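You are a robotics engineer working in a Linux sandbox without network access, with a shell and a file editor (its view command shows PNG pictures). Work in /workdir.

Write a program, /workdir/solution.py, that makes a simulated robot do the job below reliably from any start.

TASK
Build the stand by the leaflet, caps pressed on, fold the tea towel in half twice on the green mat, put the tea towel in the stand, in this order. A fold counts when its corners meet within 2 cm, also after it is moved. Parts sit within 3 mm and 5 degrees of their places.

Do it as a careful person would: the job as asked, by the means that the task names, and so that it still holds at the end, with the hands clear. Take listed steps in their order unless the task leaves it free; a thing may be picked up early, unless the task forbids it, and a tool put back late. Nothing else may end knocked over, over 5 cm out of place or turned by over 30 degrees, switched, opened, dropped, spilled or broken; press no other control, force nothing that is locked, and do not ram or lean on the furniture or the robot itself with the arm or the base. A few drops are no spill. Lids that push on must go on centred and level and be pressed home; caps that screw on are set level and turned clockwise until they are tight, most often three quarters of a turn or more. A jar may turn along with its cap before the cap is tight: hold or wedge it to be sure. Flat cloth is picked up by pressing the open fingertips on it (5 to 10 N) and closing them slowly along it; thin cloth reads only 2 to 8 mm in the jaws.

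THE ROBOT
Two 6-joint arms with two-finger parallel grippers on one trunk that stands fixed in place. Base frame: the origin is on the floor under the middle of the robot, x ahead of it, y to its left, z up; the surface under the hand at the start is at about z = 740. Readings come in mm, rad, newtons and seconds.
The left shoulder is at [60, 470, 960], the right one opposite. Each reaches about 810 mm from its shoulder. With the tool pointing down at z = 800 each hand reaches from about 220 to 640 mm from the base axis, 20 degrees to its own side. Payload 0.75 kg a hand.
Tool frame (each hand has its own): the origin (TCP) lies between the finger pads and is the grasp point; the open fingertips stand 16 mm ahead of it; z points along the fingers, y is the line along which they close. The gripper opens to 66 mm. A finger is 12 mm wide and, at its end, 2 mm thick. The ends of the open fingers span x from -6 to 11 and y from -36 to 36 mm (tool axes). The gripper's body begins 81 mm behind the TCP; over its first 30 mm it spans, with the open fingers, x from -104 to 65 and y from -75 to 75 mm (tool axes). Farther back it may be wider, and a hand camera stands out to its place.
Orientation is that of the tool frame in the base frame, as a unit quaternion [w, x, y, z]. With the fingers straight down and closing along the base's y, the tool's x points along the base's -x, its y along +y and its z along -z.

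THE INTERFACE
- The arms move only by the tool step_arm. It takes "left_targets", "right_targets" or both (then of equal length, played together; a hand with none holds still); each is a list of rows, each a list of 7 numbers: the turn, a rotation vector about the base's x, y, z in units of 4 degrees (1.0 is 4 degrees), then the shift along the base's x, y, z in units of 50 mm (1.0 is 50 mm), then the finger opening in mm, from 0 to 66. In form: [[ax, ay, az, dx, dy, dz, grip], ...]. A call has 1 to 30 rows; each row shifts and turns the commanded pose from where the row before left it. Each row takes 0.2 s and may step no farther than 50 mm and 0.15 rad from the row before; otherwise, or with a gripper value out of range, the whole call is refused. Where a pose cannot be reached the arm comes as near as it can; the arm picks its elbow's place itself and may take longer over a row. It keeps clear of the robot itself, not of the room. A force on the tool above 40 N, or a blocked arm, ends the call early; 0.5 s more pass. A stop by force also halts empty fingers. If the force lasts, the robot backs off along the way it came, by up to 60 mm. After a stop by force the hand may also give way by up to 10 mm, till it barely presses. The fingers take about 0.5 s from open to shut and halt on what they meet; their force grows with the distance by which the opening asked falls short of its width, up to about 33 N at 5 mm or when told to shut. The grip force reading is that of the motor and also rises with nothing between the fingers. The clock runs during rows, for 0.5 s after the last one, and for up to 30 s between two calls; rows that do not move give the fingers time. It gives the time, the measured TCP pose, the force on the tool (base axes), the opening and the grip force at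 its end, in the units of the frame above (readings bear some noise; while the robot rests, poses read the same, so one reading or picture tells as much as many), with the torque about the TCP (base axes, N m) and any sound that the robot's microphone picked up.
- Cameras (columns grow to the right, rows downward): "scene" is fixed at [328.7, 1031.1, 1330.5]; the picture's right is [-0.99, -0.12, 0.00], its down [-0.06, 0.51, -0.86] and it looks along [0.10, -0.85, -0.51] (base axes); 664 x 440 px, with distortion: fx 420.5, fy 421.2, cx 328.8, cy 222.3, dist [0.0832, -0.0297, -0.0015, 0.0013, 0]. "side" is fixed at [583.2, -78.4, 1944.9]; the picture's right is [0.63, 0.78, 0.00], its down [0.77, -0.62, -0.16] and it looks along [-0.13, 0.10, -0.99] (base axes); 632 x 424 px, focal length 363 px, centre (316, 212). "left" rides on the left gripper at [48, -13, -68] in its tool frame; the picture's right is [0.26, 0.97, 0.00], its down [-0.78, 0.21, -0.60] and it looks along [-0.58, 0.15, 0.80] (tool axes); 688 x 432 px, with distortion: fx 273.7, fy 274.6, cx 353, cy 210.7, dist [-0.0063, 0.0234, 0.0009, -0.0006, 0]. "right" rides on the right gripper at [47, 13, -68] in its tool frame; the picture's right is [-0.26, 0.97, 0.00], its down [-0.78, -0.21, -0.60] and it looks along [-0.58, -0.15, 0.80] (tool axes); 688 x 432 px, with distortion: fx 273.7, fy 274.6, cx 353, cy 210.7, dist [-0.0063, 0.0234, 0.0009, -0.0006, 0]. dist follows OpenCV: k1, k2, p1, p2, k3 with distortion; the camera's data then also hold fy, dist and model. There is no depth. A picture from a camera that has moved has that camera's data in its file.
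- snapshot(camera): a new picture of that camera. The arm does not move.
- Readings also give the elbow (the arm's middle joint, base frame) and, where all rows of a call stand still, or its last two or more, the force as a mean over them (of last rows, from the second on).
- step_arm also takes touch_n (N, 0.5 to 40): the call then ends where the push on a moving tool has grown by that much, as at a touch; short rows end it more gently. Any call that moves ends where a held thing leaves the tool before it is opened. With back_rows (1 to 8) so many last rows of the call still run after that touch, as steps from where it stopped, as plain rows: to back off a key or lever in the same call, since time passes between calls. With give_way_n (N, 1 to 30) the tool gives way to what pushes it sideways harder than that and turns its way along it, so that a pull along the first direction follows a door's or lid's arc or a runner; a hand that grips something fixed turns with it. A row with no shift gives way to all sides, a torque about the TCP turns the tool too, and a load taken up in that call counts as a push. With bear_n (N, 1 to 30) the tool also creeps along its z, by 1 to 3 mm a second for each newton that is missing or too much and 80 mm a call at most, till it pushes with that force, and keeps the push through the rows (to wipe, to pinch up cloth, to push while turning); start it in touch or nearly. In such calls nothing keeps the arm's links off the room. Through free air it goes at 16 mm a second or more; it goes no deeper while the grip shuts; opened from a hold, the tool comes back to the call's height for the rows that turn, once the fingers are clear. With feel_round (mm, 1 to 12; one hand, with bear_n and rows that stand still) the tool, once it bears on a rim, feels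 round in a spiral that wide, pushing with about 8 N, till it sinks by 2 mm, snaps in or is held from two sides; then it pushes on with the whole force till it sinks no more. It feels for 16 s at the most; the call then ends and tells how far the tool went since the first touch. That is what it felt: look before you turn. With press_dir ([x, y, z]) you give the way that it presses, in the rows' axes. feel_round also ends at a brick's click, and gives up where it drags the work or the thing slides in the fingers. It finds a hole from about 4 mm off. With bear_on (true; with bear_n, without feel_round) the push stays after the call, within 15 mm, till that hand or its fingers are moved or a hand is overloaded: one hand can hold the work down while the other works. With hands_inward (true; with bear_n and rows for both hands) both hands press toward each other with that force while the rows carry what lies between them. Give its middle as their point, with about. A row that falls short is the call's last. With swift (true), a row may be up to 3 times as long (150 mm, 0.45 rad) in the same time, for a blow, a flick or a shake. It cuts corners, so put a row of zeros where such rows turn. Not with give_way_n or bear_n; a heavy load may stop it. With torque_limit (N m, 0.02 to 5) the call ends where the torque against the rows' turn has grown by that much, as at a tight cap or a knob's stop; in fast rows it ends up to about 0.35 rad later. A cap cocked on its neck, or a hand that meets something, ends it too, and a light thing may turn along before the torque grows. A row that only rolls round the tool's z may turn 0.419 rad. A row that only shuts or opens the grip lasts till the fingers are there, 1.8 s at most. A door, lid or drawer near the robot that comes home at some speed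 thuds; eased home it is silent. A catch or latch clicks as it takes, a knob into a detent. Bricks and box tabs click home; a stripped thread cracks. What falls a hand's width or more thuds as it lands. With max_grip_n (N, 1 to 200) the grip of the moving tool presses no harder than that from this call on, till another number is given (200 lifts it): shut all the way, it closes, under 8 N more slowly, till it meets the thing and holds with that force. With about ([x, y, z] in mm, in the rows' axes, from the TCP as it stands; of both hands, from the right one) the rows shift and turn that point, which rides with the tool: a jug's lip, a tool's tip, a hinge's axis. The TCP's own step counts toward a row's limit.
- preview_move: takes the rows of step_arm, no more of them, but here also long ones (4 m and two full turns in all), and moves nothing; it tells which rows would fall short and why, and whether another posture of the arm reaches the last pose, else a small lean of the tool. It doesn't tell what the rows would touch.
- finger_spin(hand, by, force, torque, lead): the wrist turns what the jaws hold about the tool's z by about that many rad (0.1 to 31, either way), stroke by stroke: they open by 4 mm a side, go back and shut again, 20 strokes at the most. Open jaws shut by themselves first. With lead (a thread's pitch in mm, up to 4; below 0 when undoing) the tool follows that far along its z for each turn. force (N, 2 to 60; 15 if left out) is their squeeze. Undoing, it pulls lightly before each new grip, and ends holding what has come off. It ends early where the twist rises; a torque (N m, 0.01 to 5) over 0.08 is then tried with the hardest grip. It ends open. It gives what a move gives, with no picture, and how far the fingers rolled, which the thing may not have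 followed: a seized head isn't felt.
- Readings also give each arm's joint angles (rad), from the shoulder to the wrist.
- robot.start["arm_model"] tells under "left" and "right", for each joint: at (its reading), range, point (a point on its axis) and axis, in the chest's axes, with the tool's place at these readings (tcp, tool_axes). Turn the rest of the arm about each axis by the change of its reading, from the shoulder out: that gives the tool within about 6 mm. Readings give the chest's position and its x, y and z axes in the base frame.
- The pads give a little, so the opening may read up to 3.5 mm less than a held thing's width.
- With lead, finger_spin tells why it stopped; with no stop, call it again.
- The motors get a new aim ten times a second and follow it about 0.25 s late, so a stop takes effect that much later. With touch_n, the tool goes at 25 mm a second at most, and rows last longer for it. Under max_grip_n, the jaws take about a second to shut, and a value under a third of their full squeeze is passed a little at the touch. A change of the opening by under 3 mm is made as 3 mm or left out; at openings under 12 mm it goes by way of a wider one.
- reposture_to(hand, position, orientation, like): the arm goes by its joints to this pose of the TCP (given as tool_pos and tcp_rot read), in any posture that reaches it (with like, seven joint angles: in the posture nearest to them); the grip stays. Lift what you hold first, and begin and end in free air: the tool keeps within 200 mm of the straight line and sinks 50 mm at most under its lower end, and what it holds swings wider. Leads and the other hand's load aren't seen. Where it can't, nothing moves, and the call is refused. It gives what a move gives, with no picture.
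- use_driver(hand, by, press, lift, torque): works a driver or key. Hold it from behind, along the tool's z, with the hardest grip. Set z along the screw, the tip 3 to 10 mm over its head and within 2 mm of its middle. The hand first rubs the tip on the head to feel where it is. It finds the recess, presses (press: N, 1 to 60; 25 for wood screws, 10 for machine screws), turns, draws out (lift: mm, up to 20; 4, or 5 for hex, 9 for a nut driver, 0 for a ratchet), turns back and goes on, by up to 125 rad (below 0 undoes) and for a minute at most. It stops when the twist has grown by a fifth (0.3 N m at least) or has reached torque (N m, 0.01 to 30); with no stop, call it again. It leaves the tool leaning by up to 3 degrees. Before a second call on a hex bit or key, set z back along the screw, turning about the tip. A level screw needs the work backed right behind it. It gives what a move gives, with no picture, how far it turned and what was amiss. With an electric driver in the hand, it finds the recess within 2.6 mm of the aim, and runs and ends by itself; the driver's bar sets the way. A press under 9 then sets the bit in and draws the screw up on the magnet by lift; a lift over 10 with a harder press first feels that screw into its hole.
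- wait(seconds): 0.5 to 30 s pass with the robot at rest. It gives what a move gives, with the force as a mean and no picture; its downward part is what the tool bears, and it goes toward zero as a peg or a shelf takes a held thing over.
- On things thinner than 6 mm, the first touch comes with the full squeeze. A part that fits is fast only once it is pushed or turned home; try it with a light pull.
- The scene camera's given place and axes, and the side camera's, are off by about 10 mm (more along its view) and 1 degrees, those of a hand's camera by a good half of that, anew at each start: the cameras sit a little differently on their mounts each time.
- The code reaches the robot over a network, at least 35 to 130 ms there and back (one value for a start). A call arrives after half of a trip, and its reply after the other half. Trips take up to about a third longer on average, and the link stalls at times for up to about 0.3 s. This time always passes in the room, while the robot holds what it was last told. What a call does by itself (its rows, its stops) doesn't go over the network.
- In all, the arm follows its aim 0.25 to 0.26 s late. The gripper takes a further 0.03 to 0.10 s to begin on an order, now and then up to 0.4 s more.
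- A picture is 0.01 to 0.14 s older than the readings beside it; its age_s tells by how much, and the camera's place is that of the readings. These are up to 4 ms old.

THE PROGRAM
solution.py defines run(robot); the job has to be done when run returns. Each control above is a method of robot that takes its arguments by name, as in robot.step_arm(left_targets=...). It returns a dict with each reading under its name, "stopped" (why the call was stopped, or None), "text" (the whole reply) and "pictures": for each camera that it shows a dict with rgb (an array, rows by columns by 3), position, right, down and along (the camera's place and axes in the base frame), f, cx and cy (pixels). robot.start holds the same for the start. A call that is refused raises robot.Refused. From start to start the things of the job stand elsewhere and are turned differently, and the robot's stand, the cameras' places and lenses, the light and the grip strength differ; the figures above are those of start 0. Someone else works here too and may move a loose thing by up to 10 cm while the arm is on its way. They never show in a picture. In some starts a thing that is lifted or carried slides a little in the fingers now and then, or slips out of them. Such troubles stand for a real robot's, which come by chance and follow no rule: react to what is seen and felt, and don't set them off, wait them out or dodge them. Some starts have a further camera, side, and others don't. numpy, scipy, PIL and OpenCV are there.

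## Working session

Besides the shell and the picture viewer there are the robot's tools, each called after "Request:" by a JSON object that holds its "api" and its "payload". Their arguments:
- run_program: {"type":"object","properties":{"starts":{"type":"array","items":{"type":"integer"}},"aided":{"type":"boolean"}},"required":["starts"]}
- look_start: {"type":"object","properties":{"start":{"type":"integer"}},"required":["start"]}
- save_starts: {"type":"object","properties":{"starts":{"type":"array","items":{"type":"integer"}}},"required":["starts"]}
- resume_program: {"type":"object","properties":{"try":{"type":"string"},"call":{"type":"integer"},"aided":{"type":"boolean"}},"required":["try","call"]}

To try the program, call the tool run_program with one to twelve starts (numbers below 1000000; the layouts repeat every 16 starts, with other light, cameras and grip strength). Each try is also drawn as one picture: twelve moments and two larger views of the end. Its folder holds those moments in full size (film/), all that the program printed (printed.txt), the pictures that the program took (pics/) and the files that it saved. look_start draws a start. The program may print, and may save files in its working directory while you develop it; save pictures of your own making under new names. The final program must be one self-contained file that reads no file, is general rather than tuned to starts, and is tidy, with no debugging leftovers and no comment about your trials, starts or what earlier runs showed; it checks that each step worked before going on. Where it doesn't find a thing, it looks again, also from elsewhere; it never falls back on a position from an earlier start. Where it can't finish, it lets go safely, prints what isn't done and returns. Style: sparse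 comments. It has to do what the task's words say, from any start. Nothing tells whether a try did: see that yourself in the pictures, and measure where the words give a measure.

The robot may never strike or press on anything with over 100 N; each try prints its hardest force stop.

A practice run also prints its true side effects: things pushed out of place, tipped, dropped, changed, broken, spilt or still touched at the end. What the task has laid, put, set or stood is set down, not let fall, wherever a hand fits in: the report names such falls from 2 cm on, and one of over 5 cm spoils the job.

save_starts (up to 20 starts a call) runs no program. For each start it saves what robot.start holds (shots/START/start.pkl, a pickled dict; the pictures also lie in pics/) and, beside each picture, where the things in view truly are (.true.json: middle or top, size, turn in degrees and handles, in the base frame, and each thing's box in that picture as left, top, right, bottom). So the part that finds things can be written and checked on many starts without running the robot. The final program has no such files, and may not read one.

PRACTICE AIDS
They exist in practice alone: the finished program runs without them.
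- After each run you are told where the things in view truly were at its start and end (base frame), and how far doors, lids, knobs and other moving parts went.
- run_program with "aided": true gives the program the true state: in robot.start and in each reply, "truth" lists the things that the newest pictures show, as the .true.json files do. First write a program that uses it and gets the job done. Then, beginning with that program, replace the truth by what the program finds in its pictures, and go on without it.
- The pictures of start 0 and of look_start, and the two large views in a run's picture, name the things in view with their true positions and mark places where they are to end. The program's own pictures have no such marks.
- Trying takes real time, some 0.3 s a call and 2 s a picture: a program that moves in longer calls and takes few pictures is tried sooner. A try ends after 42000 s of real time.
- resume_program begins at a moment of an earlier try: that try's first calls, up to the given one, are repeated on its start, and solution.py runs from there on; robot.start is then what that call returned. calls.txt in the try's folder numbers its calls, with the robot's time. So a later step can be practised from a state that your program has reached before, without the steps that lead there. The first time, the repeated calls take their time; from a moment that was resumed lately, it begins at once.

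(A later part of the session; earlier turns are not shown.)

```bash
cd /workdir && cat src/h_towel.py
```

```text
# ---------------------------------------------------------------- the towel

PINCH, PINCH_AHEAD, PINCH_ASIDE = 48.0, 18.0, 12.0
SCOOP, SCOOPED_HEM, JOG_INSET, LAYER = 64.0, 58.0, 22.0, 0.9
# Stops of the held far edge: x from where it is to end, height, pitch and roll.
LAY_OUT = (120, 238, 35, 0), (65, 208, 30, 0), (0, 183, 22, 0), (-75, 158, 12, 0), (-141, 140, 5, 0)
# Stops of the held closed corner: its place in the stand's frame and the share of its turn.
STOW = (-10, 110, 82, 0), (-17, 25, 80, 0.2), (-8, -52, 72, 0.6), (28, -75, 58, 0.95), (62, -75, 44, 1.1), (82, -68, 34, 1.1)
STAND_BOX = [list(itertools.product(np.linspace(-146, 146, 9), (-116, 116), (-12, 0)))]
BUILT_BOX = [list(itertools.product(np.linspace(-146, 146, 9), (-116, 116), (-12, WOOD_TOP)))]
HALF_WIDTH = 68.0
BITE = frame([-23, -13, 0], rz(rad(65)))


def over(arm, point, heading, pitch=0.0, roll=0.0):
    """The fingertips at point, the hand leaning as far as its reach asks for."""
    point = np.asarray(point, float)
    pose = frame(point, spin(toward(heading) * roll)) @ tip_pose(np.zeros(3), heading, pitch)
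    return leaned(arm, pose, point, 0.12)


def best_pitched(arm, path):
    """path(pitch) at the least pitch that leaves the joints room."""
    options = map(path, sorted(rad(np.arange(-20, 41, 2.5)), key=abs))
    return max(options, key=lambda poses: min(0.1, *map(arm.margin, poses)))


def tips(arm):
    return apply(arm.pose, TIP * UP)


class Folder(Builder):
    """Folds the towel and lays it in the stand."""

    def cloth(self, shots):
        box = BUILT_BOX if self.built else STAND_BOX
        return ClothView([shot.without(box, self.stand) for shot in shots], self.mat)

    def look_over_mat(self):
        shots = []
        for arm in self.arms:
            spots = [np.array([x, self.mat[1, 3] + arm.side * 160, CLOTH]) for x in (310, 460, 600)]
            shots += [self.look(arm, spot, 0, 340, 12, 8, 'towel') for spot in spots]
            self.rest(arm)
        return self.cloth(shots)

    def lane(self):
        """The y at which the open towel lies on the mat, clear of the stand."""
        clear = max(apply(self.stand, STAND_BOX[0])[:, 1].max() + 222, apply(self.stand, [-DOWEL_X, DOWEL_Y, 0])[1] + 262)
        return np.clip(clear, self.mat[1, 3] + np.clip(-self.mat[1, 3], -15, 15), self.mat[1, 3] + 30)

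    def square_towel(self, ahead):
        """Slides the open towel until it lies square, so far ahead of the mat's middle; returns its pose."""
        for attempt in range(3):
            towel, share = self.look_over_mat().whole(TOWEL)
            home = frame([self.mat[0, 3] + ahead, self.lane(), CLOTH])
            say('TOWEL', towel[:3, 3], float(deg(bearing(towel[:, 0]))), float(share), 'home', home[:3, 3]); peek(self, 'towel')  #dev
            if share < 0.4:
                raise Trouble('the towel does not lie open')
            spots = {arm: np.array([np.clip((home - towel)[0, 3], -60, 45), arm.side * 145, 0]) for arm in self.arms}
            if attempt == 2 or max(norm(apply(home, spot) - apply(towel, spot)) for spot in spots.values()) < 16:
                return towel
            self.slide([towel, shifted(towel, max(22 - self.gap_to_base(towel), 0) * self.stand[:3, 1]), home], spots)

    def gap_to_base(self, towel):
        return apply(inverse(self.stand) @ towel, [[x, -TOWEL[1], 0] for x in (-TOWEL[0], TOWEL[0])])[:, 1].min() - 113

    def hold_down(self, arm, pose):
        self.travel(arm, raised(pose, 70), raised(pose, 21), height=CLOTH + 80, opening=8)
        self.move(arm, pose, speed=30)
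        self.move_together({arm: [pose] * 3}, speed=0, push={arm: -8 * UP})

    def clear_base(self):
        """Parks the price board. A towel that reaches onto the base may cling to it, and is held down meanwhile."""
        self.survey_stand()
        clings = (np.abs(apply(inverse(self.free_towel()) @ self.stand, [0, 113, 0])[:2]) < TOWEL + 3).all()
        if clings:
            spot = at_height(apply(self.stand, [0, 225, 0]), CLOTH)
            heading = self.left.natural_heading(spot)
            spot -= max(norm((spot - self.left.shoulder)[:2]) - 680, 0) * toward(heading)
            self.hold_down(self.left, over(self.left, spot, heading, rad(10)))
        self.park_board(24 if clings else 2)
        peek(self, 'parked')  #dev
        self.move(self.left, raised(self.left.pose, 15), speed=60)
        self.free_hands()

    def free_towel(self):
        """Frees the far corners; returns the towel's pose."""
        for _ in range(3):
            view = self.look_over_mat()
            towel, _ = view.whole(TOWEL)
            peek(self, 'towel')  #dev
            if not any(self.free_corner(arm, view, towel) for arm in self.arms):
                return towel
        raise Trouble('a corner of the towel is caught')

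    def free_corner(self, arm, view, towel):
        """Pulls the far corner on the arm's side out from under the leaflet or the tray; returns whether it had to."""
        corner = towel @ frame([TOWEL[0], arm.side * TOWEL[1], 0])
        beyond, beside = view.covered(corner, arm.side)
        say('   covered', arm.side, beyond, beside)  #dev
        if beside < 22:
            return False
        if beyond > beside:
            self.pry(arm, corner @ frame([-30, -arm.side * 20, 0]))
        x, way = (-60, [-40, 0, 0]) if beyond > beside else (70, [0, -arm.side * 75, 0])
        self.slide([towel, towel, towel @ frame(way)], {hand: np.array([x, hand.side * 160, 0]) for hand in self.arms}, 6)
        return True

    def pry(self, arm, spot):
        """Spreads the fingers: one draws the cloth at spot back along its x, the other keeps what is beyond from following."""
        point, out, widths = spot[:3, 3], spot[:3, 0], np.linspace(12, OPEN, 15)
        upright = tip_pose(np.zeros(3), handy(arm, point, bearing(spot[:, 1])))
        pose = leaned(arm, frame(point, spin(-rad(12) * spot[:3, 1])) @ upright, point, 0.2)
        apart, push = pose[:3, 1] * np.sign(pose[:3, 1] @ out), {arm: -6 * UP}
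        poses = [shifted(pose, width / 2 * apart - max(width - 34, 0) * out) for width in widths]
        self.travel(arm, shifted(poses[0], -100 * pose[:3, 2]), raised(poses[0], 14), opening=widths[0])
        self.settle(arm, within=2)
        self.move(arm, poses[0], speed=30)
        self.move_together({arm: poses[:1] * 2}, speed=0, push=push)
        say('PRY', tips(arm) - apply(arm.goal, TIP * UP), float(deg(np.arccos(-pose[2, 2])))); self.shoot(arm, 'pry')  #dev
        self.move_together({arm: poses[1:]}, speed=0, grips={arm: OPEN}, push=push)
        say('PRY', tips(arm) - apply(arm.goal, TIP * UP)); self.shoot(arm, 'pry')  #dev
        self.move(arm, shifted(arm.pose, -20 * pose[:3, 2]), shifted(poses[-1], -100 * pose[:3, 2]), speed=80)
        self.rest(arm)

    def pinch_corner(self, arm, towel):
        """Pinches up the far corner on the arm's side; returns the hand's pitch and how far the corner is ahead of it."""
        guess = towel @ frame([TOWEL[0], arm.side * TOWEL[1], 0])
        for distance, reach in ((210, 40), (280, 70)):
            shot = self.look(arm, apply(guess, [-25, -arm.side * 25, 0]), 0, distance, 13, 12, 'corner')
            corner, share = self.cloth([shot]).corner(guess, arm.side, (50, 50), reach)
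            say('CORNER', arm.name, corner[:3, 3], float(deg(bearing(corner[:, 0]))), float(share))  #dev
            if share > 0.6:
                break
        if share < 0.4:
            raise Trouble('a corner of the towel is not where it was')
        heading, inward = bearing(corner[:, 0]), -arm.side * corner[:3, 1]
        end = apply(corner, [-PINCH_AHEAD, 0, 0]) + (PINCH_ASIDE + PINCH) * inward
        pitch = least_pitch(arm, end - 8 * corner[:3, 0], heading)
        end -= 10 * pitch * corner[:3, 0]
        start = end - (PINCH / 2 - 1) * inward
        self.travel(arm, tip_pose(start + 70 * UP, heading, pitch), tip_pose(start + 9 * UP, heading, pitch), opening=PINCH)
        self.settle(arm, within=2)
        self.move(arm, tip_pose(start - 6 * UP, heading, pitch), speed=30)
        self.move_together({arm: [tip_pose(end - 6 * UP, heading, pitch)]}, speed=12, pressing=True, grips={arm: 0})
        self.jaws(arm, 0, 2)
        say('PINCH', arm.name, float(deg(pitch)), arm.opening, arm.force, (arm.pose - arm.goal)[:3, 3])  #dev
        self.move(arm, tip_pose(end + 14 * UP, heading, pitch), speed=60)
        if arm.opening < 1:
            raise Trouble(f'the {arm.name} hand missed the towel')
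        return pitch, (corner[:3, 3] - end) @ towel[:3, 0] - 2 * pitch

    def fold_lengthwise(self):
        """Lifts the towel by its far corners, lays half of it toward the robot and the other half back over it."""
        towel = self.square_towel(-42)
        holds = {arm: self.pinch_corner(arm, towel) for arm in self.arms}
        span, length = norm((self.left.goal - self.right.goal)[:2, 3]), 2 * TOWEL[0] - PINCH_AHEAD
        edge = frame([np.clip(460, *self.mat[0, 3] + [-5, 25]), self.lane() - 10, CLOTH])

        def both(*stops):
            return {arm: [over(arm, apply(edge, [x - ahead, arm.side * span / 2, height]), bearing(edge[:, 0]),
                               min(pitch + rad(lean), rad(38)), arm.side * rad(roll)) for x, height, lean, roll in stops]
                    for arm, (pitch, ahead) in holds.items()}

        lift = both((135, length, 35, 0))
        self.move_together({arm: [shifted(arm.goal, [-40, 0, 120])] + lift[arm] for arm in self.arms}, speed=120)
        for _ in range(8):
            span += 8
            self.move_together(both((135, length, 35, 0)))
            reached = (tips(self.left) - tips(self.right))[1]
            if span - reached > 4:
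                break
        span = reached
        say('span', span, self.left.opening, self.right.opening); peek(self, 'hang')  #dev
        self.move_together(both(*LAY_OUT), speed=80)
        edge = shifted(edge, [-8, 10, 0])
        stops = (-125, 105, 10, 0), (-90, 75, 25, 0), (-40, 44, 35, 0)
        corners, seen = apply(edge, [[-26, TOWEL[1], 0], [-26, -TOWEL[1], 0]]), [False, False]
        for look in range(4):
            self.move_together(both(*stops), speed=80)
            for k, arm in enumerate(self.arms):
                corner, share = self.cloth([self.shoot(arm, 'edge')]).corner(frame(corners[k], edge[:3, :3]), arm.side, (16, 30), 14 if seen[k] else 45, 6)
                seen[k] |= share > 0.45
                corners[k] = corner[:3, 3] if share > 0.45 else corners[k] + (0 if seen[k] else 4 * look) * edge[:3, 0]
            c = peek(self, 'edge'); say('FAR edge', corners[:, :2].ravel(), seen, *([] if c is None else ['lower', (corners - c[[0, 1]])[:, :2].ravel()]))  #dev
            edge = frame(corners.mean(0), rz(bearing(corners[0] - corners[1]) - np.pi / 2))
            if look and all(seen):
                break
            stops = (-10, 28, 28, 0),
        self.strip = edge @ frame([-HALF_WIDTH, 0, 0])
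        edge = edge @ frame([2, 1, 0])
        self.move_together(both((0, 24, 5, 15), (1, 8, 0, 7.5)), speed=60)
        self.move_together(both((1, -2, 0, 0)), speed=30)
        span += 64
        self.move_together(both((1, -2, 0, 0)), speed=20, pressing=True, grips=dict.fromkeys(self.arms, PINCH))
        say('released', edge[:2, 3], float(deg(bearing(edge[:, 0]))), *[(arm.pose - arm.goal)[:3, 3] for arm in self.arms])  #dev
        self.move_together({arm: [raised(arm.pose, 15), leaned(arm, raised(arm.goal, 130))] for arm in self.arms}, speed=80)
        peek(self, 'laid1')  #dev
        self.free_hands()

    def slide(self, stops, spots, force=4.0):
        """Presses the fingertips on spots of the towel, {arm: spot}, and takes it, taut, through three level poses."""
        start, between, end = stops

        def poses(height, stretch, *places):
            return {arm: [over(arm, apply(place, spot + [0, arm.side * stretch, height]), 0) for place in places]
                    for arm, spot in spots.items()}

        for arm in spots:
            self.travel(arm, *poses(45, 0, start)[arm], *poses(14, 0, start)[arm], opening=0)
        self.move_together(poses(2, 0, start), speed=30)
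        self.move_together(poses(2, 7, start, *[blend(between, end, share) for share in np.linspace(0, 1, 5)]),
                           speed=50, push=dict.fromkeys(spots, -force * UP))
        say('   slide', *[tips(arm) - apply(end, spot) for arm, spot in spots.items()], float(norm(tips(self.left) - tips(self.right))))  #dev
        for arm in spots:
            arm.goal = arm.pose
        self.move_together({arm: [raised(arm.pose, 15), leaned(arm, raised(arm.pose, 70))] for arm in spots}, speed=80)
        for arm in spots:
            arm.grip = OPEN
            self.rest(arm)

    def measure_end(self, arm, guess, half=HALF_WIDTH):
        """The end of the folded towel near guess, with x pointing out of it, and half its width."""
        for _ in range(2):
            spot = apply(guess, [-15, 0, 0])
            view = self.cloth([self.look(arm, spot, arm.natural_heading(spot), 280, 14, 12, 'end')])
            found = [view.corner(guess @ frame([0, side * half, 0]), side, (45, 45), 45, 18) for side in (1, -1)]
            (first, second), share = (corner[:3, 3] for corner, _ in found), min(share for _, share in found)
            say('END', arm.name, first, second, float(norm(first - second)), float(deg(bearing(first - second))) - 90, float(share)); peek(self, 'end')  #dev
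            if share > 0.5 and abs(norm(first - second) / 2 - half) < 12:
                return frame((first + second) / 2, rz(bearing(first - second) - np.pi / 2)), norm(first - second) / 2
            guess = frame((first + second) / 2, guess[:3, :3])
        raise Trouble('an end of the towel is not where it was')

    def scoop(self, arm, edge):
        """Gathers both layers at an edge, whose x points into the cloth; returns whether the jaws hold them.

        One finger pins them while the other pushes them up into a ridge; the jaws shut on that just off the mat.
        """
        inward, pin, widths = edge[:3, 0], apply(edge, [SCOOP - 6, 0, 0]), np.linspace(SCOOP, 28, 14)
        heading = handy(arm, pin, bearing(edge[:, 1]))
        pitch, push = max(least_pitch(arm, spot, heading) for spot in (pin, edge[:3, 3])), {arm: -10 * UP}
        poses = [frame(pin, spin(np.cross(inward, UP) * rad(3.2 - 2.4 * width / SCOOP))) @ tip_pose(-width / 2 * inward, heading, pitch)
                 for width in widths]
        self.travel(arm, raised(poses[0], 50), raised(poses[0], 14), opening=SCOOP)
        self.settle(arm, within=2)
        self.move(arm, poses[0], speed=30)
        self.move_together({arm: poses[:1] * 3}, speed=0, push=push)
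        say('PRESSED', tips(arm) - apply(arm.goal, TIP * UP), 'tilt', float(deg(arm.pose[2, 1]) * np.sign(arm.pose[:3, 1] @ inward)))  #dev
        self.move_together({arm: poses[1:]}, speed=0, grips={arm: widths[-1]}, push=push)
        for height in (6, 9, 11):
            # The ridge's top can wedge at the upper end of the pads.
            self.move_together({arm: [tip_pose(pin - 9 * inward + height * UP, heading, pitch)] * 4}, speed=0, grips={arm: 18})
            self.move_together({arm: [shifted(arm.goal, step * inward) for step in np.linspace(1.5, 9, 6)]}, speed=0, grips={arm: 0})
            width = self.jaws(arm, 0, 2)
            say('SCOOP', float(height), np.r_[arm.opening, arm.force, tips(arm) - apply(arm.goal, TIP * UP)]); peek(self, 'scooped')  #dev
            if width < 6:
                break
        self.move(arm, raised(arm.goal, 10), speed=60)
        if 2.2 < arm.opening < 8:
            return True
        self.move_together({arm: [raised(pose, 8) for pose in poses[::-1]]}, speed=0, grips={arm: SCOOP})
        return False

    def fold_across(self):
        """The right hand lays the right end on the left one, which the left hand looks at and evens out meanwhile."""
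        arm = self.right
        near, half = self.measure_end(arm, self.strip @ frame([0, -TOWEL[1], 0], rz(-np.pi / 2)))
        near = near @ HALF_TURN
        if not any(self.scoop(arm, near @ frame([deeper, -8, 0])) for deeper in (0, 5, 10)):
            raise Trouble('the right hand missed the towel')
        far = near @ frame([275, 0, 0])

        def path(*stops):
            """Each stop: where the held end is from the far one, its height and the hand's roll."""
            return [over(arm, apply(far, [x - SCOOPED_HEM, -11, height]), bearing(far[:, 0]) - np.pi / 2, 0, rad(roll))
                    for x, height, roll in stops]

        self.move(arm, *path((-225, 60, 0), (-265, 110, 0), (-235, 120, 0), (-180, 140, 0), (-130, 120, 10)), speed=80)
        far, half = self.measure_end(self.left, far)
        with contextlib.suppress(Trouble):
            corner, short, _ = self.measure_layers(self.left, far @ frame([0, -half, 0], rz(-np.pi / 2)))
            if short > 3:
                self.jog(self.left, corner, short + 5, 2)
                far, half = self.measure_end(self.left, far)
        say('FAR', apply(inverse(near), far[:3, 3]), float(deg(bearing(far[:, 0]) - bearing(near[:, 0]))), arm.opening)  #dev
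        self.rest(self.left)
        self.move(arm, *path((-60, 80, 0), (-25, 45, 0), (-6, 24, 0), (0, 14, 0)), speed=60)
        self.settle(arm, within=2, tries=3)
        peek(self, 'low')  #dev
        self.move(arm, *path((0, 9, 0)), speed=30)
        rise = OPEN / 2 * abs(arm.goal[2, 1])
        self.move_together({arm: [raised(arm.goal, rise)]}, speed=4, grips={arm: OPEN})
        self.jaws(arm, OPEN, 2)
        peek(self, 'opened')  #dev
        self.move(arm, shifted(arm.pose, -15 * arm.pose[:3, 2]), leaned(arm, shifted(arm.goal, -70 * arm.goal[:3, 2])), speed=60)
        peek(self, 'left')  #dev
        self.folded = far @ frame([-FOLDED[1], 0, 0], rz(-np.pi / 2))

    def smooth(self):
        """The right hand holds the fold down while the left one strokes the hem flat."""
        far = self.folded @ frame([0, FOLDED[1], 0], ACROSS)
        heading = bearing(far[:, 0])
        pin = over(self.right, apply(far, [-162, 0, 5.7]), heading - np.pi / 2, 0, rad(30))
        self.hold_down(self.right, pin)
        for y, start, height in (0, -100, 10), (-20, -85, 7), (20, -85, 7):
            poses = [tip_pose(apply(far, [x, y, z]), heading + np.pi, rad(35))
                     for x, z in ((-20, 60), (start, 55), (start, height + 4), (start + 15, height), (-8, height), (-8, 55))]
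            self.move(self.left, *poses[:3])
            self.settle(self.left, within=2, tries=3)
            self.move(self.left, *poses[3:5], speed=40)
            say('STROKE', tips(self.left) - apply(self.left.goal, TIP * UP), tips(self.right) - apply(self.right.goal, TIP * UP))  #dev
            self.move(self.left, poses[5])
            peek(self, 'combed')  #dev
        self.move(self.left, shifted(self.left.goal, [0, 80, 60]))
        self.move(self.right, raised(self.right.pose, 15), raised(pin, 66), speed=60)
        peek(self, 'done')  #dev
        self.rest(self.right)

    def match_corners(self):
        self.even_out(self.left)
        peek(self, 'jogged')  #dev
        self.rest(self.left)

    def measure_layers(self, arm, corner):
        """The open corner of the layers, and how far the top one stops short of it along its y and its x."""
        shots = [self.look(arm, apply(corner, [-15, -10, 0]), bearing(corner[:, 0]), 190, 16, 4, 'open')]
        view = StandView(shots, self.mat, self.stand) if corner[2, 3] > BASE else self.cloth(shots)
        found, share = view.corner(corner, 1, (50, 30), 40)
        corner = frame(found[:3, 3], corner[:3, :3])
        end, short = view.shortfall(corner)
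        ledge = view.ledge(corner @ frame([0, end - min(short, 45), 0]))
        say('OPEN', arm.name, corner[:2, 3], float(deg(bearing(corner[:, 0]))), float(share), end, 'ledge', float(ledge), 'short', float(short)); peek(self, 'jog')  #dev
        if share < 0.35 or not -9 < short < 45:
            raise Trouble('the layers of the towel do not lie on each other')
        return corner @ frame([0, end, 0]), short, ledge

    def even_out(self, arm):
        """Brings the folded towel's top layer up to the edges of those under it."""
        guess = self.folded @ frame([*FOLDED, 0])
        stowed = guess[2, 3] > BASE
        corner, short, ledge = self.measure_layers(arm, guess)
        # Where the third layer juts out beyond the lower half, the top one belongs between them.
        jut = np.clip(apply(inverse(guess), corner[:3, 3]), 0, 7) * (not stowed)
        for allowed in (10.5, 12.5):
            if ledge > allowed and not (stowed and apply(inverse(self.stand), corner[:3, 3])[1] > 76):
                self.jog(arm, corner @ frame([0, -short - 2 * JOG_INSET, 0], rz(-np.pi / 2)), ledge + 7, 4)
                corner, short, ledge = self.measure_layers(arm, corner)
        for allowed in (5, 9, 12.5, 12.5):
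            if short < max(allowed, jut[1] + 5) or stowed and apply(inverse(self.stand), corner[:3, 3])[0] < -99:
                break
            # The whole pile slides until it meets the finger that stops it.
            self.jog(arm, corner, min(short, 22) + (10 if stowed else 6 - 1.4 * jut[1]), 4)
            if stowed:
                peek(self, 'uncombed')  #dev
                self.comb(arm, corner)
            corner, short, ledge = self.measure_layers(arm, corner)
        if short > 12.5 or ledge > 17:
            raise Trouble('the corners of the towel do not meet')

    def drag(self, arm, poses, force, speed, **options):
        """Slides the pressing hand along poses, and then on by as much as friction has held it back."""
        push = {arm: -force * UP}
        self.move_together({arm: poses}, speed, push=push, **options)
        for _ in range(2):
            short = at_height((poses[-1] - arm.pose)[:3, 3], 0)
            say('   drag', short)  #dev
            if 3 < norm(short) < 3.3 * force:
                self.move_together({arm: [shifted(arm.goal, 0.8 * short)]}, 30, push=push, **options)

    def jog(self, arm, corner, travel, layers):
        """Next to a corner, one finger stands beyond it along its y as a stop, and the other rubs the top layer toward that."""
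        stop, heading = apply(corner, [-JOG_INSET, 4, -1]), bearing(corner[:, 0])
        widths = np.linspace(10 + travel, 10, 9)
        poses = best_pitched(arm, lambda pitch: [frame(stop, spin(-corner[:3, 0] * layers * LAYER / (width + 2)))
                                                 @ tip_pose(-width / 2 * corner[:3, 1], heading, pitch) for width in widths])
        if min(map(arm.margin, poses)) < 0:
            return
        self.travel(arm, raised(poses[0], 60), raised(poses[0], 20), opening=widths[0])
        self.settle(arm, within=1.5)
        self.move(arm, poses[0], speed=30)
        self.move_together({arm: poses[:1] * 3}, speed=0, push={arm: -8 * UP})
        self.drag(arm, poses[1:] + poses[-1:], 8, 0, grips={arm: widths[-1]})
        say('JOG', tips(arm) - apply(poses[-1], TIP * UP), float(deg(np.arcsin(-poses[0][2, 0]))), arm.opening); self.shoot(arm, 'jog')  #dev
        arm.goal = arm.pose
        self.move_together({arm: [raised(arm.pose, 15), raised(arm.pose, 60)]}, speed=40, grips={arm: 30})

    def comb(self, arm, corner):
        """Strokes over hems that a jog has bent up at a corner in the stand, and presses them flat."""
        inset = max(10, apply(inverse(self.stand), corner[:3, 3])[1] - 70)
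        points = apply(corner, [[-inset, y, z] for y, z in ((-50, 60), (-50, 16), (-5, 16), (-5, 6))])
        poses = best_pitched(arm, lambda pitch: [tip_pose(point, bearing(corner[:, 0]), pitch) for point in points])
        self.jaws(arm, 0)
        self.move(arm, *poses[:2], speed=80)
        self.settle(arm, within=2, tries=3)
        self.move(arm, *poses[2:], speed=40)
        self.move_together({arm: poses[-1:] * 3}, speed=0, push={arm: -5 * UP})
        say('COMB', tips(arm) - apply(poses[-1], TIP * UP), arm.force); self.shoot(arm, 'comb')  #dev
        self.move(arm, raised(arm.pose, 15), raised(arm.pose, 60), speed=60)
        arm.grip = OPEN

    def find_folded(self):
        """Brings the folded towel's pose up to date: x points to its open side and y to its open end."""
        shots = [self.look(self.right, self.folded[:3, 3] + [x, 0, 0], 0.3, 340, 12, 8, 'folded') for x in (-70, 70)]
        pose, share = self.cloth(shots).whole(FOLDED, bearing(self.folded[:, 0]))
        say('FOLDED', pose[:3, 3], float(deg(bearing(pose[:, 0]))), float(share), 'moved', (inverse(self.folded) @ pose)[:2, 3])  #dev
        if share < 0.4:
            raise Trouble('the folded towel was not found')
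        self.folded = pose

    def steer(self, arm, spot, end):
        """Presses the open fingertips on a spot of the folded towel and takes it to another level pose."""
        start = self.folded
        turn = wrap(bearing(end[:, 0]) - bearing(start[:, 0]))
        heading = arm.natural_heading(apply(start, spot)) - 0.2
        stops = [(apply(blend(start, end, share), spot), heading + 1.12 * share * turn) for share in np.linspace(0, 1, 5)]
        pitch = max(rad(10), *(least_pitch(arm, *stop) for stop in stops))
        poses = [tip_pose(*stop, pitch) for stop in stops]
        self.travel(arm, raised(poses[0], 70), raised(poses[0], 16), opening=OPEN)
        self.move(arm, poses[0], speed=30)
        self.move_together({arm: poses[:1] * 2}, speed=0, push={arm: -12 * UP})
        self.folded = end
        self.drag(arm, poses[1:], 12, 60)
        arm.goal = arm.pose
        self.move(arm, raised(arm.pose, 15), leaned(arm, raised(arm.pose, 120)), speed=80)

    def take_closed_corner(self, arm, deeper):
        """Sweeps the corner where both folds meet together from its two sides, and lifts it if the jaws hold it."""
        corner = self.folded @ frame([*-FOLDED, 0]) @ HALF_TURN
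        shot = self.look(arm, apply(corner, [-25, -25, 0]), bearing(corner[:, 0]) + 0.8, 230, 13, 12, 'closed')
        corner, share = self.cloth([shot]).corner(corner, 1, (90, 70), 40, 18)
        say('CLOSED', corner[:3, 3], float(deg(bearing(-corner[:, 0]))), float(share), 'moved', apply(inverse(self.folded), corner[:3, 3])[:2] + FOLDED)  #dev
        if share < 0.35:
            raise Trouble('the closed corner of the towel is not where it was')
        corner = corner @ BITE
        pose, push = tip_pose(apply(corner, [-deeper, 0, 0]), bearing(corner[:, 0])), {arm: -8 * UP}
        self.travel(arm, raised(pose, 50), raised(pose, 18), opening=OPEN)
        self.settle(arm, within=1.5)
        self.move(arm, raised(pose, 2), speed=30)
        self.move_together({arm: [pose] * 3}, speed=0, push=push)
        self.move_together({arm: [pose] * 27}, speed=0, grips={arm: 0}, push=push)
        self.jaws(arm, 0, 2)
        say('SCOOP3', np.r_[arm.opening, arm.force, tips(arm) - apply(arm.goal, TIP * UP)]); peek(self, 'stow')  #dev
        self.move(arm, raised(pose, 15), speed=60)
        if arm.opening < 1:
            self.let_go(arm, OPEN)
            return False
        self.move(arm, shifted(pose, 11 * corner[:3, 0] + 80 * UP), speed=60)
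        return True

    def stow(self):
        """Draws the towel by its closed corner over the left wall and round into the far right corner of the stand."""
        self.measure_stand()
        arm, ahead = self.right, bearing(self.stand[:, 0])
        way = np.pi / 2 + 0.7 * max(ahead, 0)
        self.find_folded()
        self.steer(arm, [-20, -35, 4], frame(at_height(apply(self.stand, [3, DOWEL_Y, 0]) + 190 * toward(way), CLOTH), rz(way - rad(55))))
        peek(self, 'steered')  #dev
        if not any(self.take_closed_corner(arm, deeper) for deeper in (0, 4, -3, 8)):
            raise Trouble('the right hand missed the towel')
        first = heading_of(arm.goal)
        turn = wrap(ahead - np.pi / 2 + bearing(BITE[:, 0]) - first)
        for *stop, share in STOW:
            self.move(arm, tip_pose(apply(self.stand, stop), first + share * turn, rad(5)), speed=60)
        self.move_together({arm: [raised(arm.goal, 1)] * 8}, speed=0, grips={arm: 50})
        self.move(arm, raised(arm.goal, 110), speed=80)
        peek(self, 'stowed')  #dev

    def find_stowed(self):
        """Brings the pose of the towel in the stand up to date; returns its corners there, the open one first."""
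        ahead = bearing(self.stand[:, 0])
        shots = [self.look(self.right, self.stand[:3, 3], ahead + turn, 330, 16, 8, 'stowed') for turn in (1.3, -0.2)]
        self.folded, share = StandView(shots, self.mat, self.stand).whole(FOLDED, ahead + np.pi / 2)
        corners = apply(inverse(self.stand) @ self.folded, [[*FOLDED * signs, 0] for signs in itertools.product((1, -1), repeat=2)])
        say('INSIDE', (inverse(self.stand) @ self.folded)[:2, 3], float(deg(bearing(self.folded[:, 0]))), float(deg(bearing((inverse(self.stand) @ self.folded)[:, 0]))), float(share), corners[:, :2].ravel().round()); peek(self, 'tidy')  #dev
        if share < 0.3:
            raise Trouble('the towel does not lie in the stand')
        return corners[:, :2]

    def tidy(self):
        """Slides the towel clear of the walls, with room for the fingers at its open end."""
        for attempt in range(4):
            corners = self.find_stowed()
            if (np.abs(corners - [17, 0]) < np.array([110, 87]) + 6 * attempt).all():
                return
            spot = np.clip(apply(inverse(self.stand) @ self.folded, [-15, -25, 4]), [-40, -28, 0], [40, 28, 9])
            self.steer(self.right, apply(inverse(self.folded) @ self.stand, spot), self.stand @ frame([14, -8, 1], rz(rad(90))))
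        raise Trouble('the towel does not lie clear of the walls')

    def match_again(self):
        """The drag has shifted the layers."""
        self.tidy()
        self.even_out(self.right)
        peek(self, 'rejogged')  #dev
        self.rest(self.right)
```

```bash
cd /workdir; ls runs | tail -14; ls runs/156_start306 | head; grep -a -n -E "SLATS|TAKE|HELD|PECK|SEAT|BUILT|STAND|TROUBLE|STOP|SLID|CHECKPOINT|BAR" runs/156_start306/log.txt | cut -c1-200 | sed -n 1,110p
```

```text
154_start303
155_start303
156_start306
156_start307
156_start308
156_start309
156_start313
156_start314
156_start317
156_start318
156_start319
156_start320
156_start335
156_start336
calls.txt
film
film.png
log.pkl
log.txt
pics
printed.txt
solution.py
state_124.pkl
state_189.pkl
22:CHECKPOINT calibrating the hands 40 t 65.2
54:BAR price board [ 497.38 -455.23  754.37] 86.97 0.85 1
55:TAKE right price board 7.0 [ 1.05 -2.19 46.61] [-0.  0.]
58:STAND [ 496.84 -455.24  754.35] -3.12 0.8691648 moved [0.9  0.16 0.5 ] [-0.04  0.09 -0.14]
60:CHECKPOINT clearing the base 124 t 198.6
87:CHECKPOINT making room 189 t 306.5
93:SLATS l(381,345,747)0.99 l(424,344,747)0.99 l(320,219,749)0.95 s(554,379,746)0.94 l(467,342,747)0.93 s(511,380,746)0.92 s(636,413,746)0.90 s(722,306,738)0.89 [614.67 198.54 757.   551.73 185.9  757
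95:BAR long slat [381.54 345.68 749.05] 88.15 0.99 3
96:TAKE left long slat 17.0 [ 0.53  1.74 18.87] [-0.  0.]
98:BAR long slat [327.45 -21.41 740.2 ] 90.19 0.99 1
99:TAKE right long slat 17.0 [-1.4  -2.01 16.74] [-0.  0.]
101:HELD [-1.4   0.2  16.69] -0.01 [-0.49 -0.  ] 0.857316
119:PECK long slat 0 [ 0.58 -2.92] -2.14 [ 0.71 -1.11  0.7  -1.99] [-1.97 -1.39 -1.98 -2.31] [ 0.5 -0.2 -0.1]
122:PECK long slat 0 [ -0.15 -18.31] 1.42 [ 0.71 -1.11  0.7  -1.99] [-1.05 -1.73 -1.06 -3.59] [ 0.5 -0.5  2.4]
125:STAND [ 495.23 -455.29  754.21] -3.45 0.8689971 moved [-1.61 -0.6  -0.14] [-0.01  0.03 -0.45]
127:BAR long slat [328.09 -21.29 741.02] 90.76 0.99 1
128:TAKE right long slat 17.0 [ 0.47 -1.84 19.19] [-0.  0.]
130:HELD [ 0.47  0.34 19.21] 0.02 [-0.28 -0.  ] 0.97027504
143:PECK long slat 1 [ 4.49 -2.45] -0.63 [-0.34 -1.14 -0.34 -1.2 ] [ 1.92 -1.77  1.91 -0.86] [1.2 0.7 5.4]
146:PECK long slat 1 [-4.2  -0.61] -2.61 [-0.34 -1.14 -0.34 -1.2 ] [ 2.42 -1.94  2.4  -1.27] [-6.5  1.5 16.4]
149:SEAT [3.11 6.56] [ 5.1 -2.   9.6] [ 4.1  -1.9   4.84]
152:STAND [ 494.87 -455.39  754.28] -3.54 0.8149154 moved [-0.43 -0.05  0.06] [-0.02  0.03 -0.13]
153:BUILT 1 0.5 0.13 call 292 True
154:TROUBLE 292 a long slat is not in its place | add
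158:STAND [ 495.12 -455.14  754.13] -3.56 0.80625224 moved [ 0.23  0.26 -0.14] [-0.    0.02 -0.02]
159:BUILT 0 0.5 0.13 call 300 False
173:SLATS l(424,344,749)0.94 l(320,219,750)0.93 s(511,381,747)0.89 s(554,379,746)0.88 l(468,342,746)0.87 s(636,414,747)0.84 s(722,306,738)0.84 [551.99 190.87 757.   614.76 202.71 757.  ]
176:BAR tipped long slat [272.71 249.34 754.56] -87.04 0.41 1
179:BAR tipped long slat [272.71 249.34 754.56] -87.04 0.41 1
182:BAR tipped long slat [272.71 249.34 754.56] -87.04 0.41 1
185:BAR tipped long slat [272.71 249.34 754.56] -87.04 0.41 1
188:BAR tipped long slat [ 343.39 -414.64  745.  ] -93.23 0.0 1
191:BAR tipped long slat [ 343.39 -414.64  745.  ] -93.23 0.0 1
194:BAR tipped long slat [ 343.39 -414.64  745.  ] -93.23 0.0 1
197:BAR tipped long slat [ 344.05 -455.84  747.76] -93.89 1.69 1
200:BAR tipped long slat [ 344.05 -455.84  747.76] -93.89 0.0 1
203:BAR tipped long slat [ 344.05 -455.84  747.76] -93.89 0.0 1
206:BAR tipped long slat [ 344.05 -455.84  747.76] -93.89 0.0 1
209:BAR tipped long slat [ 344.05 -455.84  747.76] -93.89 0.0 1
212:BAR tipped long slat [689.67 329.76 745.  ] 91.69 0.0 1
215:BAR tipped long slat [689.67 329.76 745.  ] 91.69 0.0 1
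218:BAR tipped long slat [689.67 329.76 745.  ] 91.69 0.0 1
221:BAR tipped long slat [689.67 329.76 745.  ] 91.69 0.0 1
224:BAR tipped long slat [314.24 346.76 765.64] -87.63 0.24 1
227:BAR tipped long slat [314.24 346.76 765.64] -87.63 0.24 1
230:BAR tipped long slat [314.24 346.76 765.64] -87.63 0.24 1
233:BAR tipped long slat [314.24 346.76 765.64] -87.63 0.24 1
236:BAR tipped long slat [ 269.11 -359.08  745.  ] -90.63 0.0 1
239:BAR tipped long slat [ 253.35 -343.54  782.37] -93.02 0.06 1
242:BAR tipped long slat [ 253.35 -343.54  782.37] -93.02 0.06 1
245:BAR tipped long slat [ 293.92 -349.98  778.05] -89.42 0.06 1
247:BAR long slat [321.04 220.3  749.26] -101.02 0.96 1
248:TAKE left long slat 17.0 [-1.22  0.82 19.87] [-0.  0.]
250:BAR long slat [326.81 -18.33 740.79] 90.11 0.99 1
251:TAKE right long slat 17.0 [-0.32 -0.99 19.57] [-0.  0.]
253:HELD [-0.32  0.31 19.57] -0.0 [0.2 0. ] 0.9721826
266:PECK long slat 0 [-10.25  12.27] 2.72 [-0.74 -0.86 -0.74  0.07] [-0.46 -1.32 -0.44  1.19] [ 2.3 -0.1  5. ]
269:PECK long slat 0 [-34.39   9.98] 7.68 [-0.74 -0.86 -0.74  0.07] [ 1.28 -1.73  1.3  -0.73] [-1.2  0.  11.7]
272:TROUBLE 429 a long slat sticks on its dowels | add fetch_and_mount mount
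276:STAND [ 495.5  -460.29  754.25] -5.98 0.76186365 moved [ 0.68 -4.94  0.08] [ 0.01  0.   -2.52]
277:BUILT 0 0.42 0.11 call 437 False
291:SLATS l(424,343,749)0.96 l(467,342,747)0.90 s(511,381,747)0.90 s(554,380,747)0.88 s(635,414,747)0.85 s(721,306,739)0.85 [552.2  190.97 757.   614.63 202.78 757.  ]
294:BAR tipped long slat [247.47  53.28 773.08] -91.36 0.1 1
297:BAR tipped long slat [247.47  53.28 773.08] -91.36 0.1 1
300:BAR tipped long slat [247.47  53.28 773.08] -91.36 0.1 1
303:BAR tipped long slat [247.47  53.28 773.08] -91.36 0.1 1
306:BAR tipped long slat [ 499.27 -569.28  772.23] -176.63 0.25 1
309:BAR tipped long slat [ 499.27 -569.28  772.23] -176.63 0.25 1
312:BAR tipped long slat [ 499.27 -569.28  772.23] -176.63 0.25 1
315:BAR tipped long slat [ 490.17 -561.53  784.49] 174.01 0.62 1
316:TAKE right tipped long slat 17.2 [-1.4   0.13 19.2 ] [-0.  0.]
318:BAR long slat [330.  -21.6 740. ] -90.0 0.0 0
320:BAR long slat [330.  -21.6 740. ] -90.0 0.0 0
322:BAR long slat [333.83 -15.91 760.49] 68.96 0.49 1
325:TAKE right long slat 17.0 [-0.88 -0.63 19.02] [-0.  0.]
327:HELD [-0.88 -0.07 19.02] -0.04 [-0.11  0.  ] 0.10422358
328:TROUBLE 510 a long slat does not lie in the hand as it should | add fetch_and_mount take_to_mount
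332:STAND [ 494.77 -452.74  753.61] -4.28 0.035226677 moved [-1.5   7.44 -0.59] [-0.    0.01  1.7 ]
335:TROUBLE 529 the base of the stand was not found | add sits measure_stand survey_stand
339:STAND [ 494.62 -454.15  754.05] -4.85 0.03537202 moved [-1.51  6.02 -0.15] [-0.    0.    1.13]
342:TROUBLE 540 the base of the stand was not found | add sits measure_stand survey_stand
346:STAND [ 492.96 -452.67  754.46] -5.83 0.032422625 moved [-3.32  7.31  0.26] [-0.   -0.01  0.15]
349:TROUBLE 552 the base of the stand was not found | add sits measure_stand survey_stand
353:STAND [ 495.79 -459.6   754.14] -6.44 0.03353755 moved [ 0.22  0.71 -0.1 ] [-0.    0.   -0.46]
356:TROUBLE 563 the base of the stand was not found | add sits measure_stand survey_stand
360:STAND [ 494.57 -453.26  753.94] -4.65 0.03755402 moved [-1.66  6.9  -0.26] [-0.    0.    1.33]
363:TROUBLE 575 the base of the stand was not found | add sits measure_stand survey_stand
```

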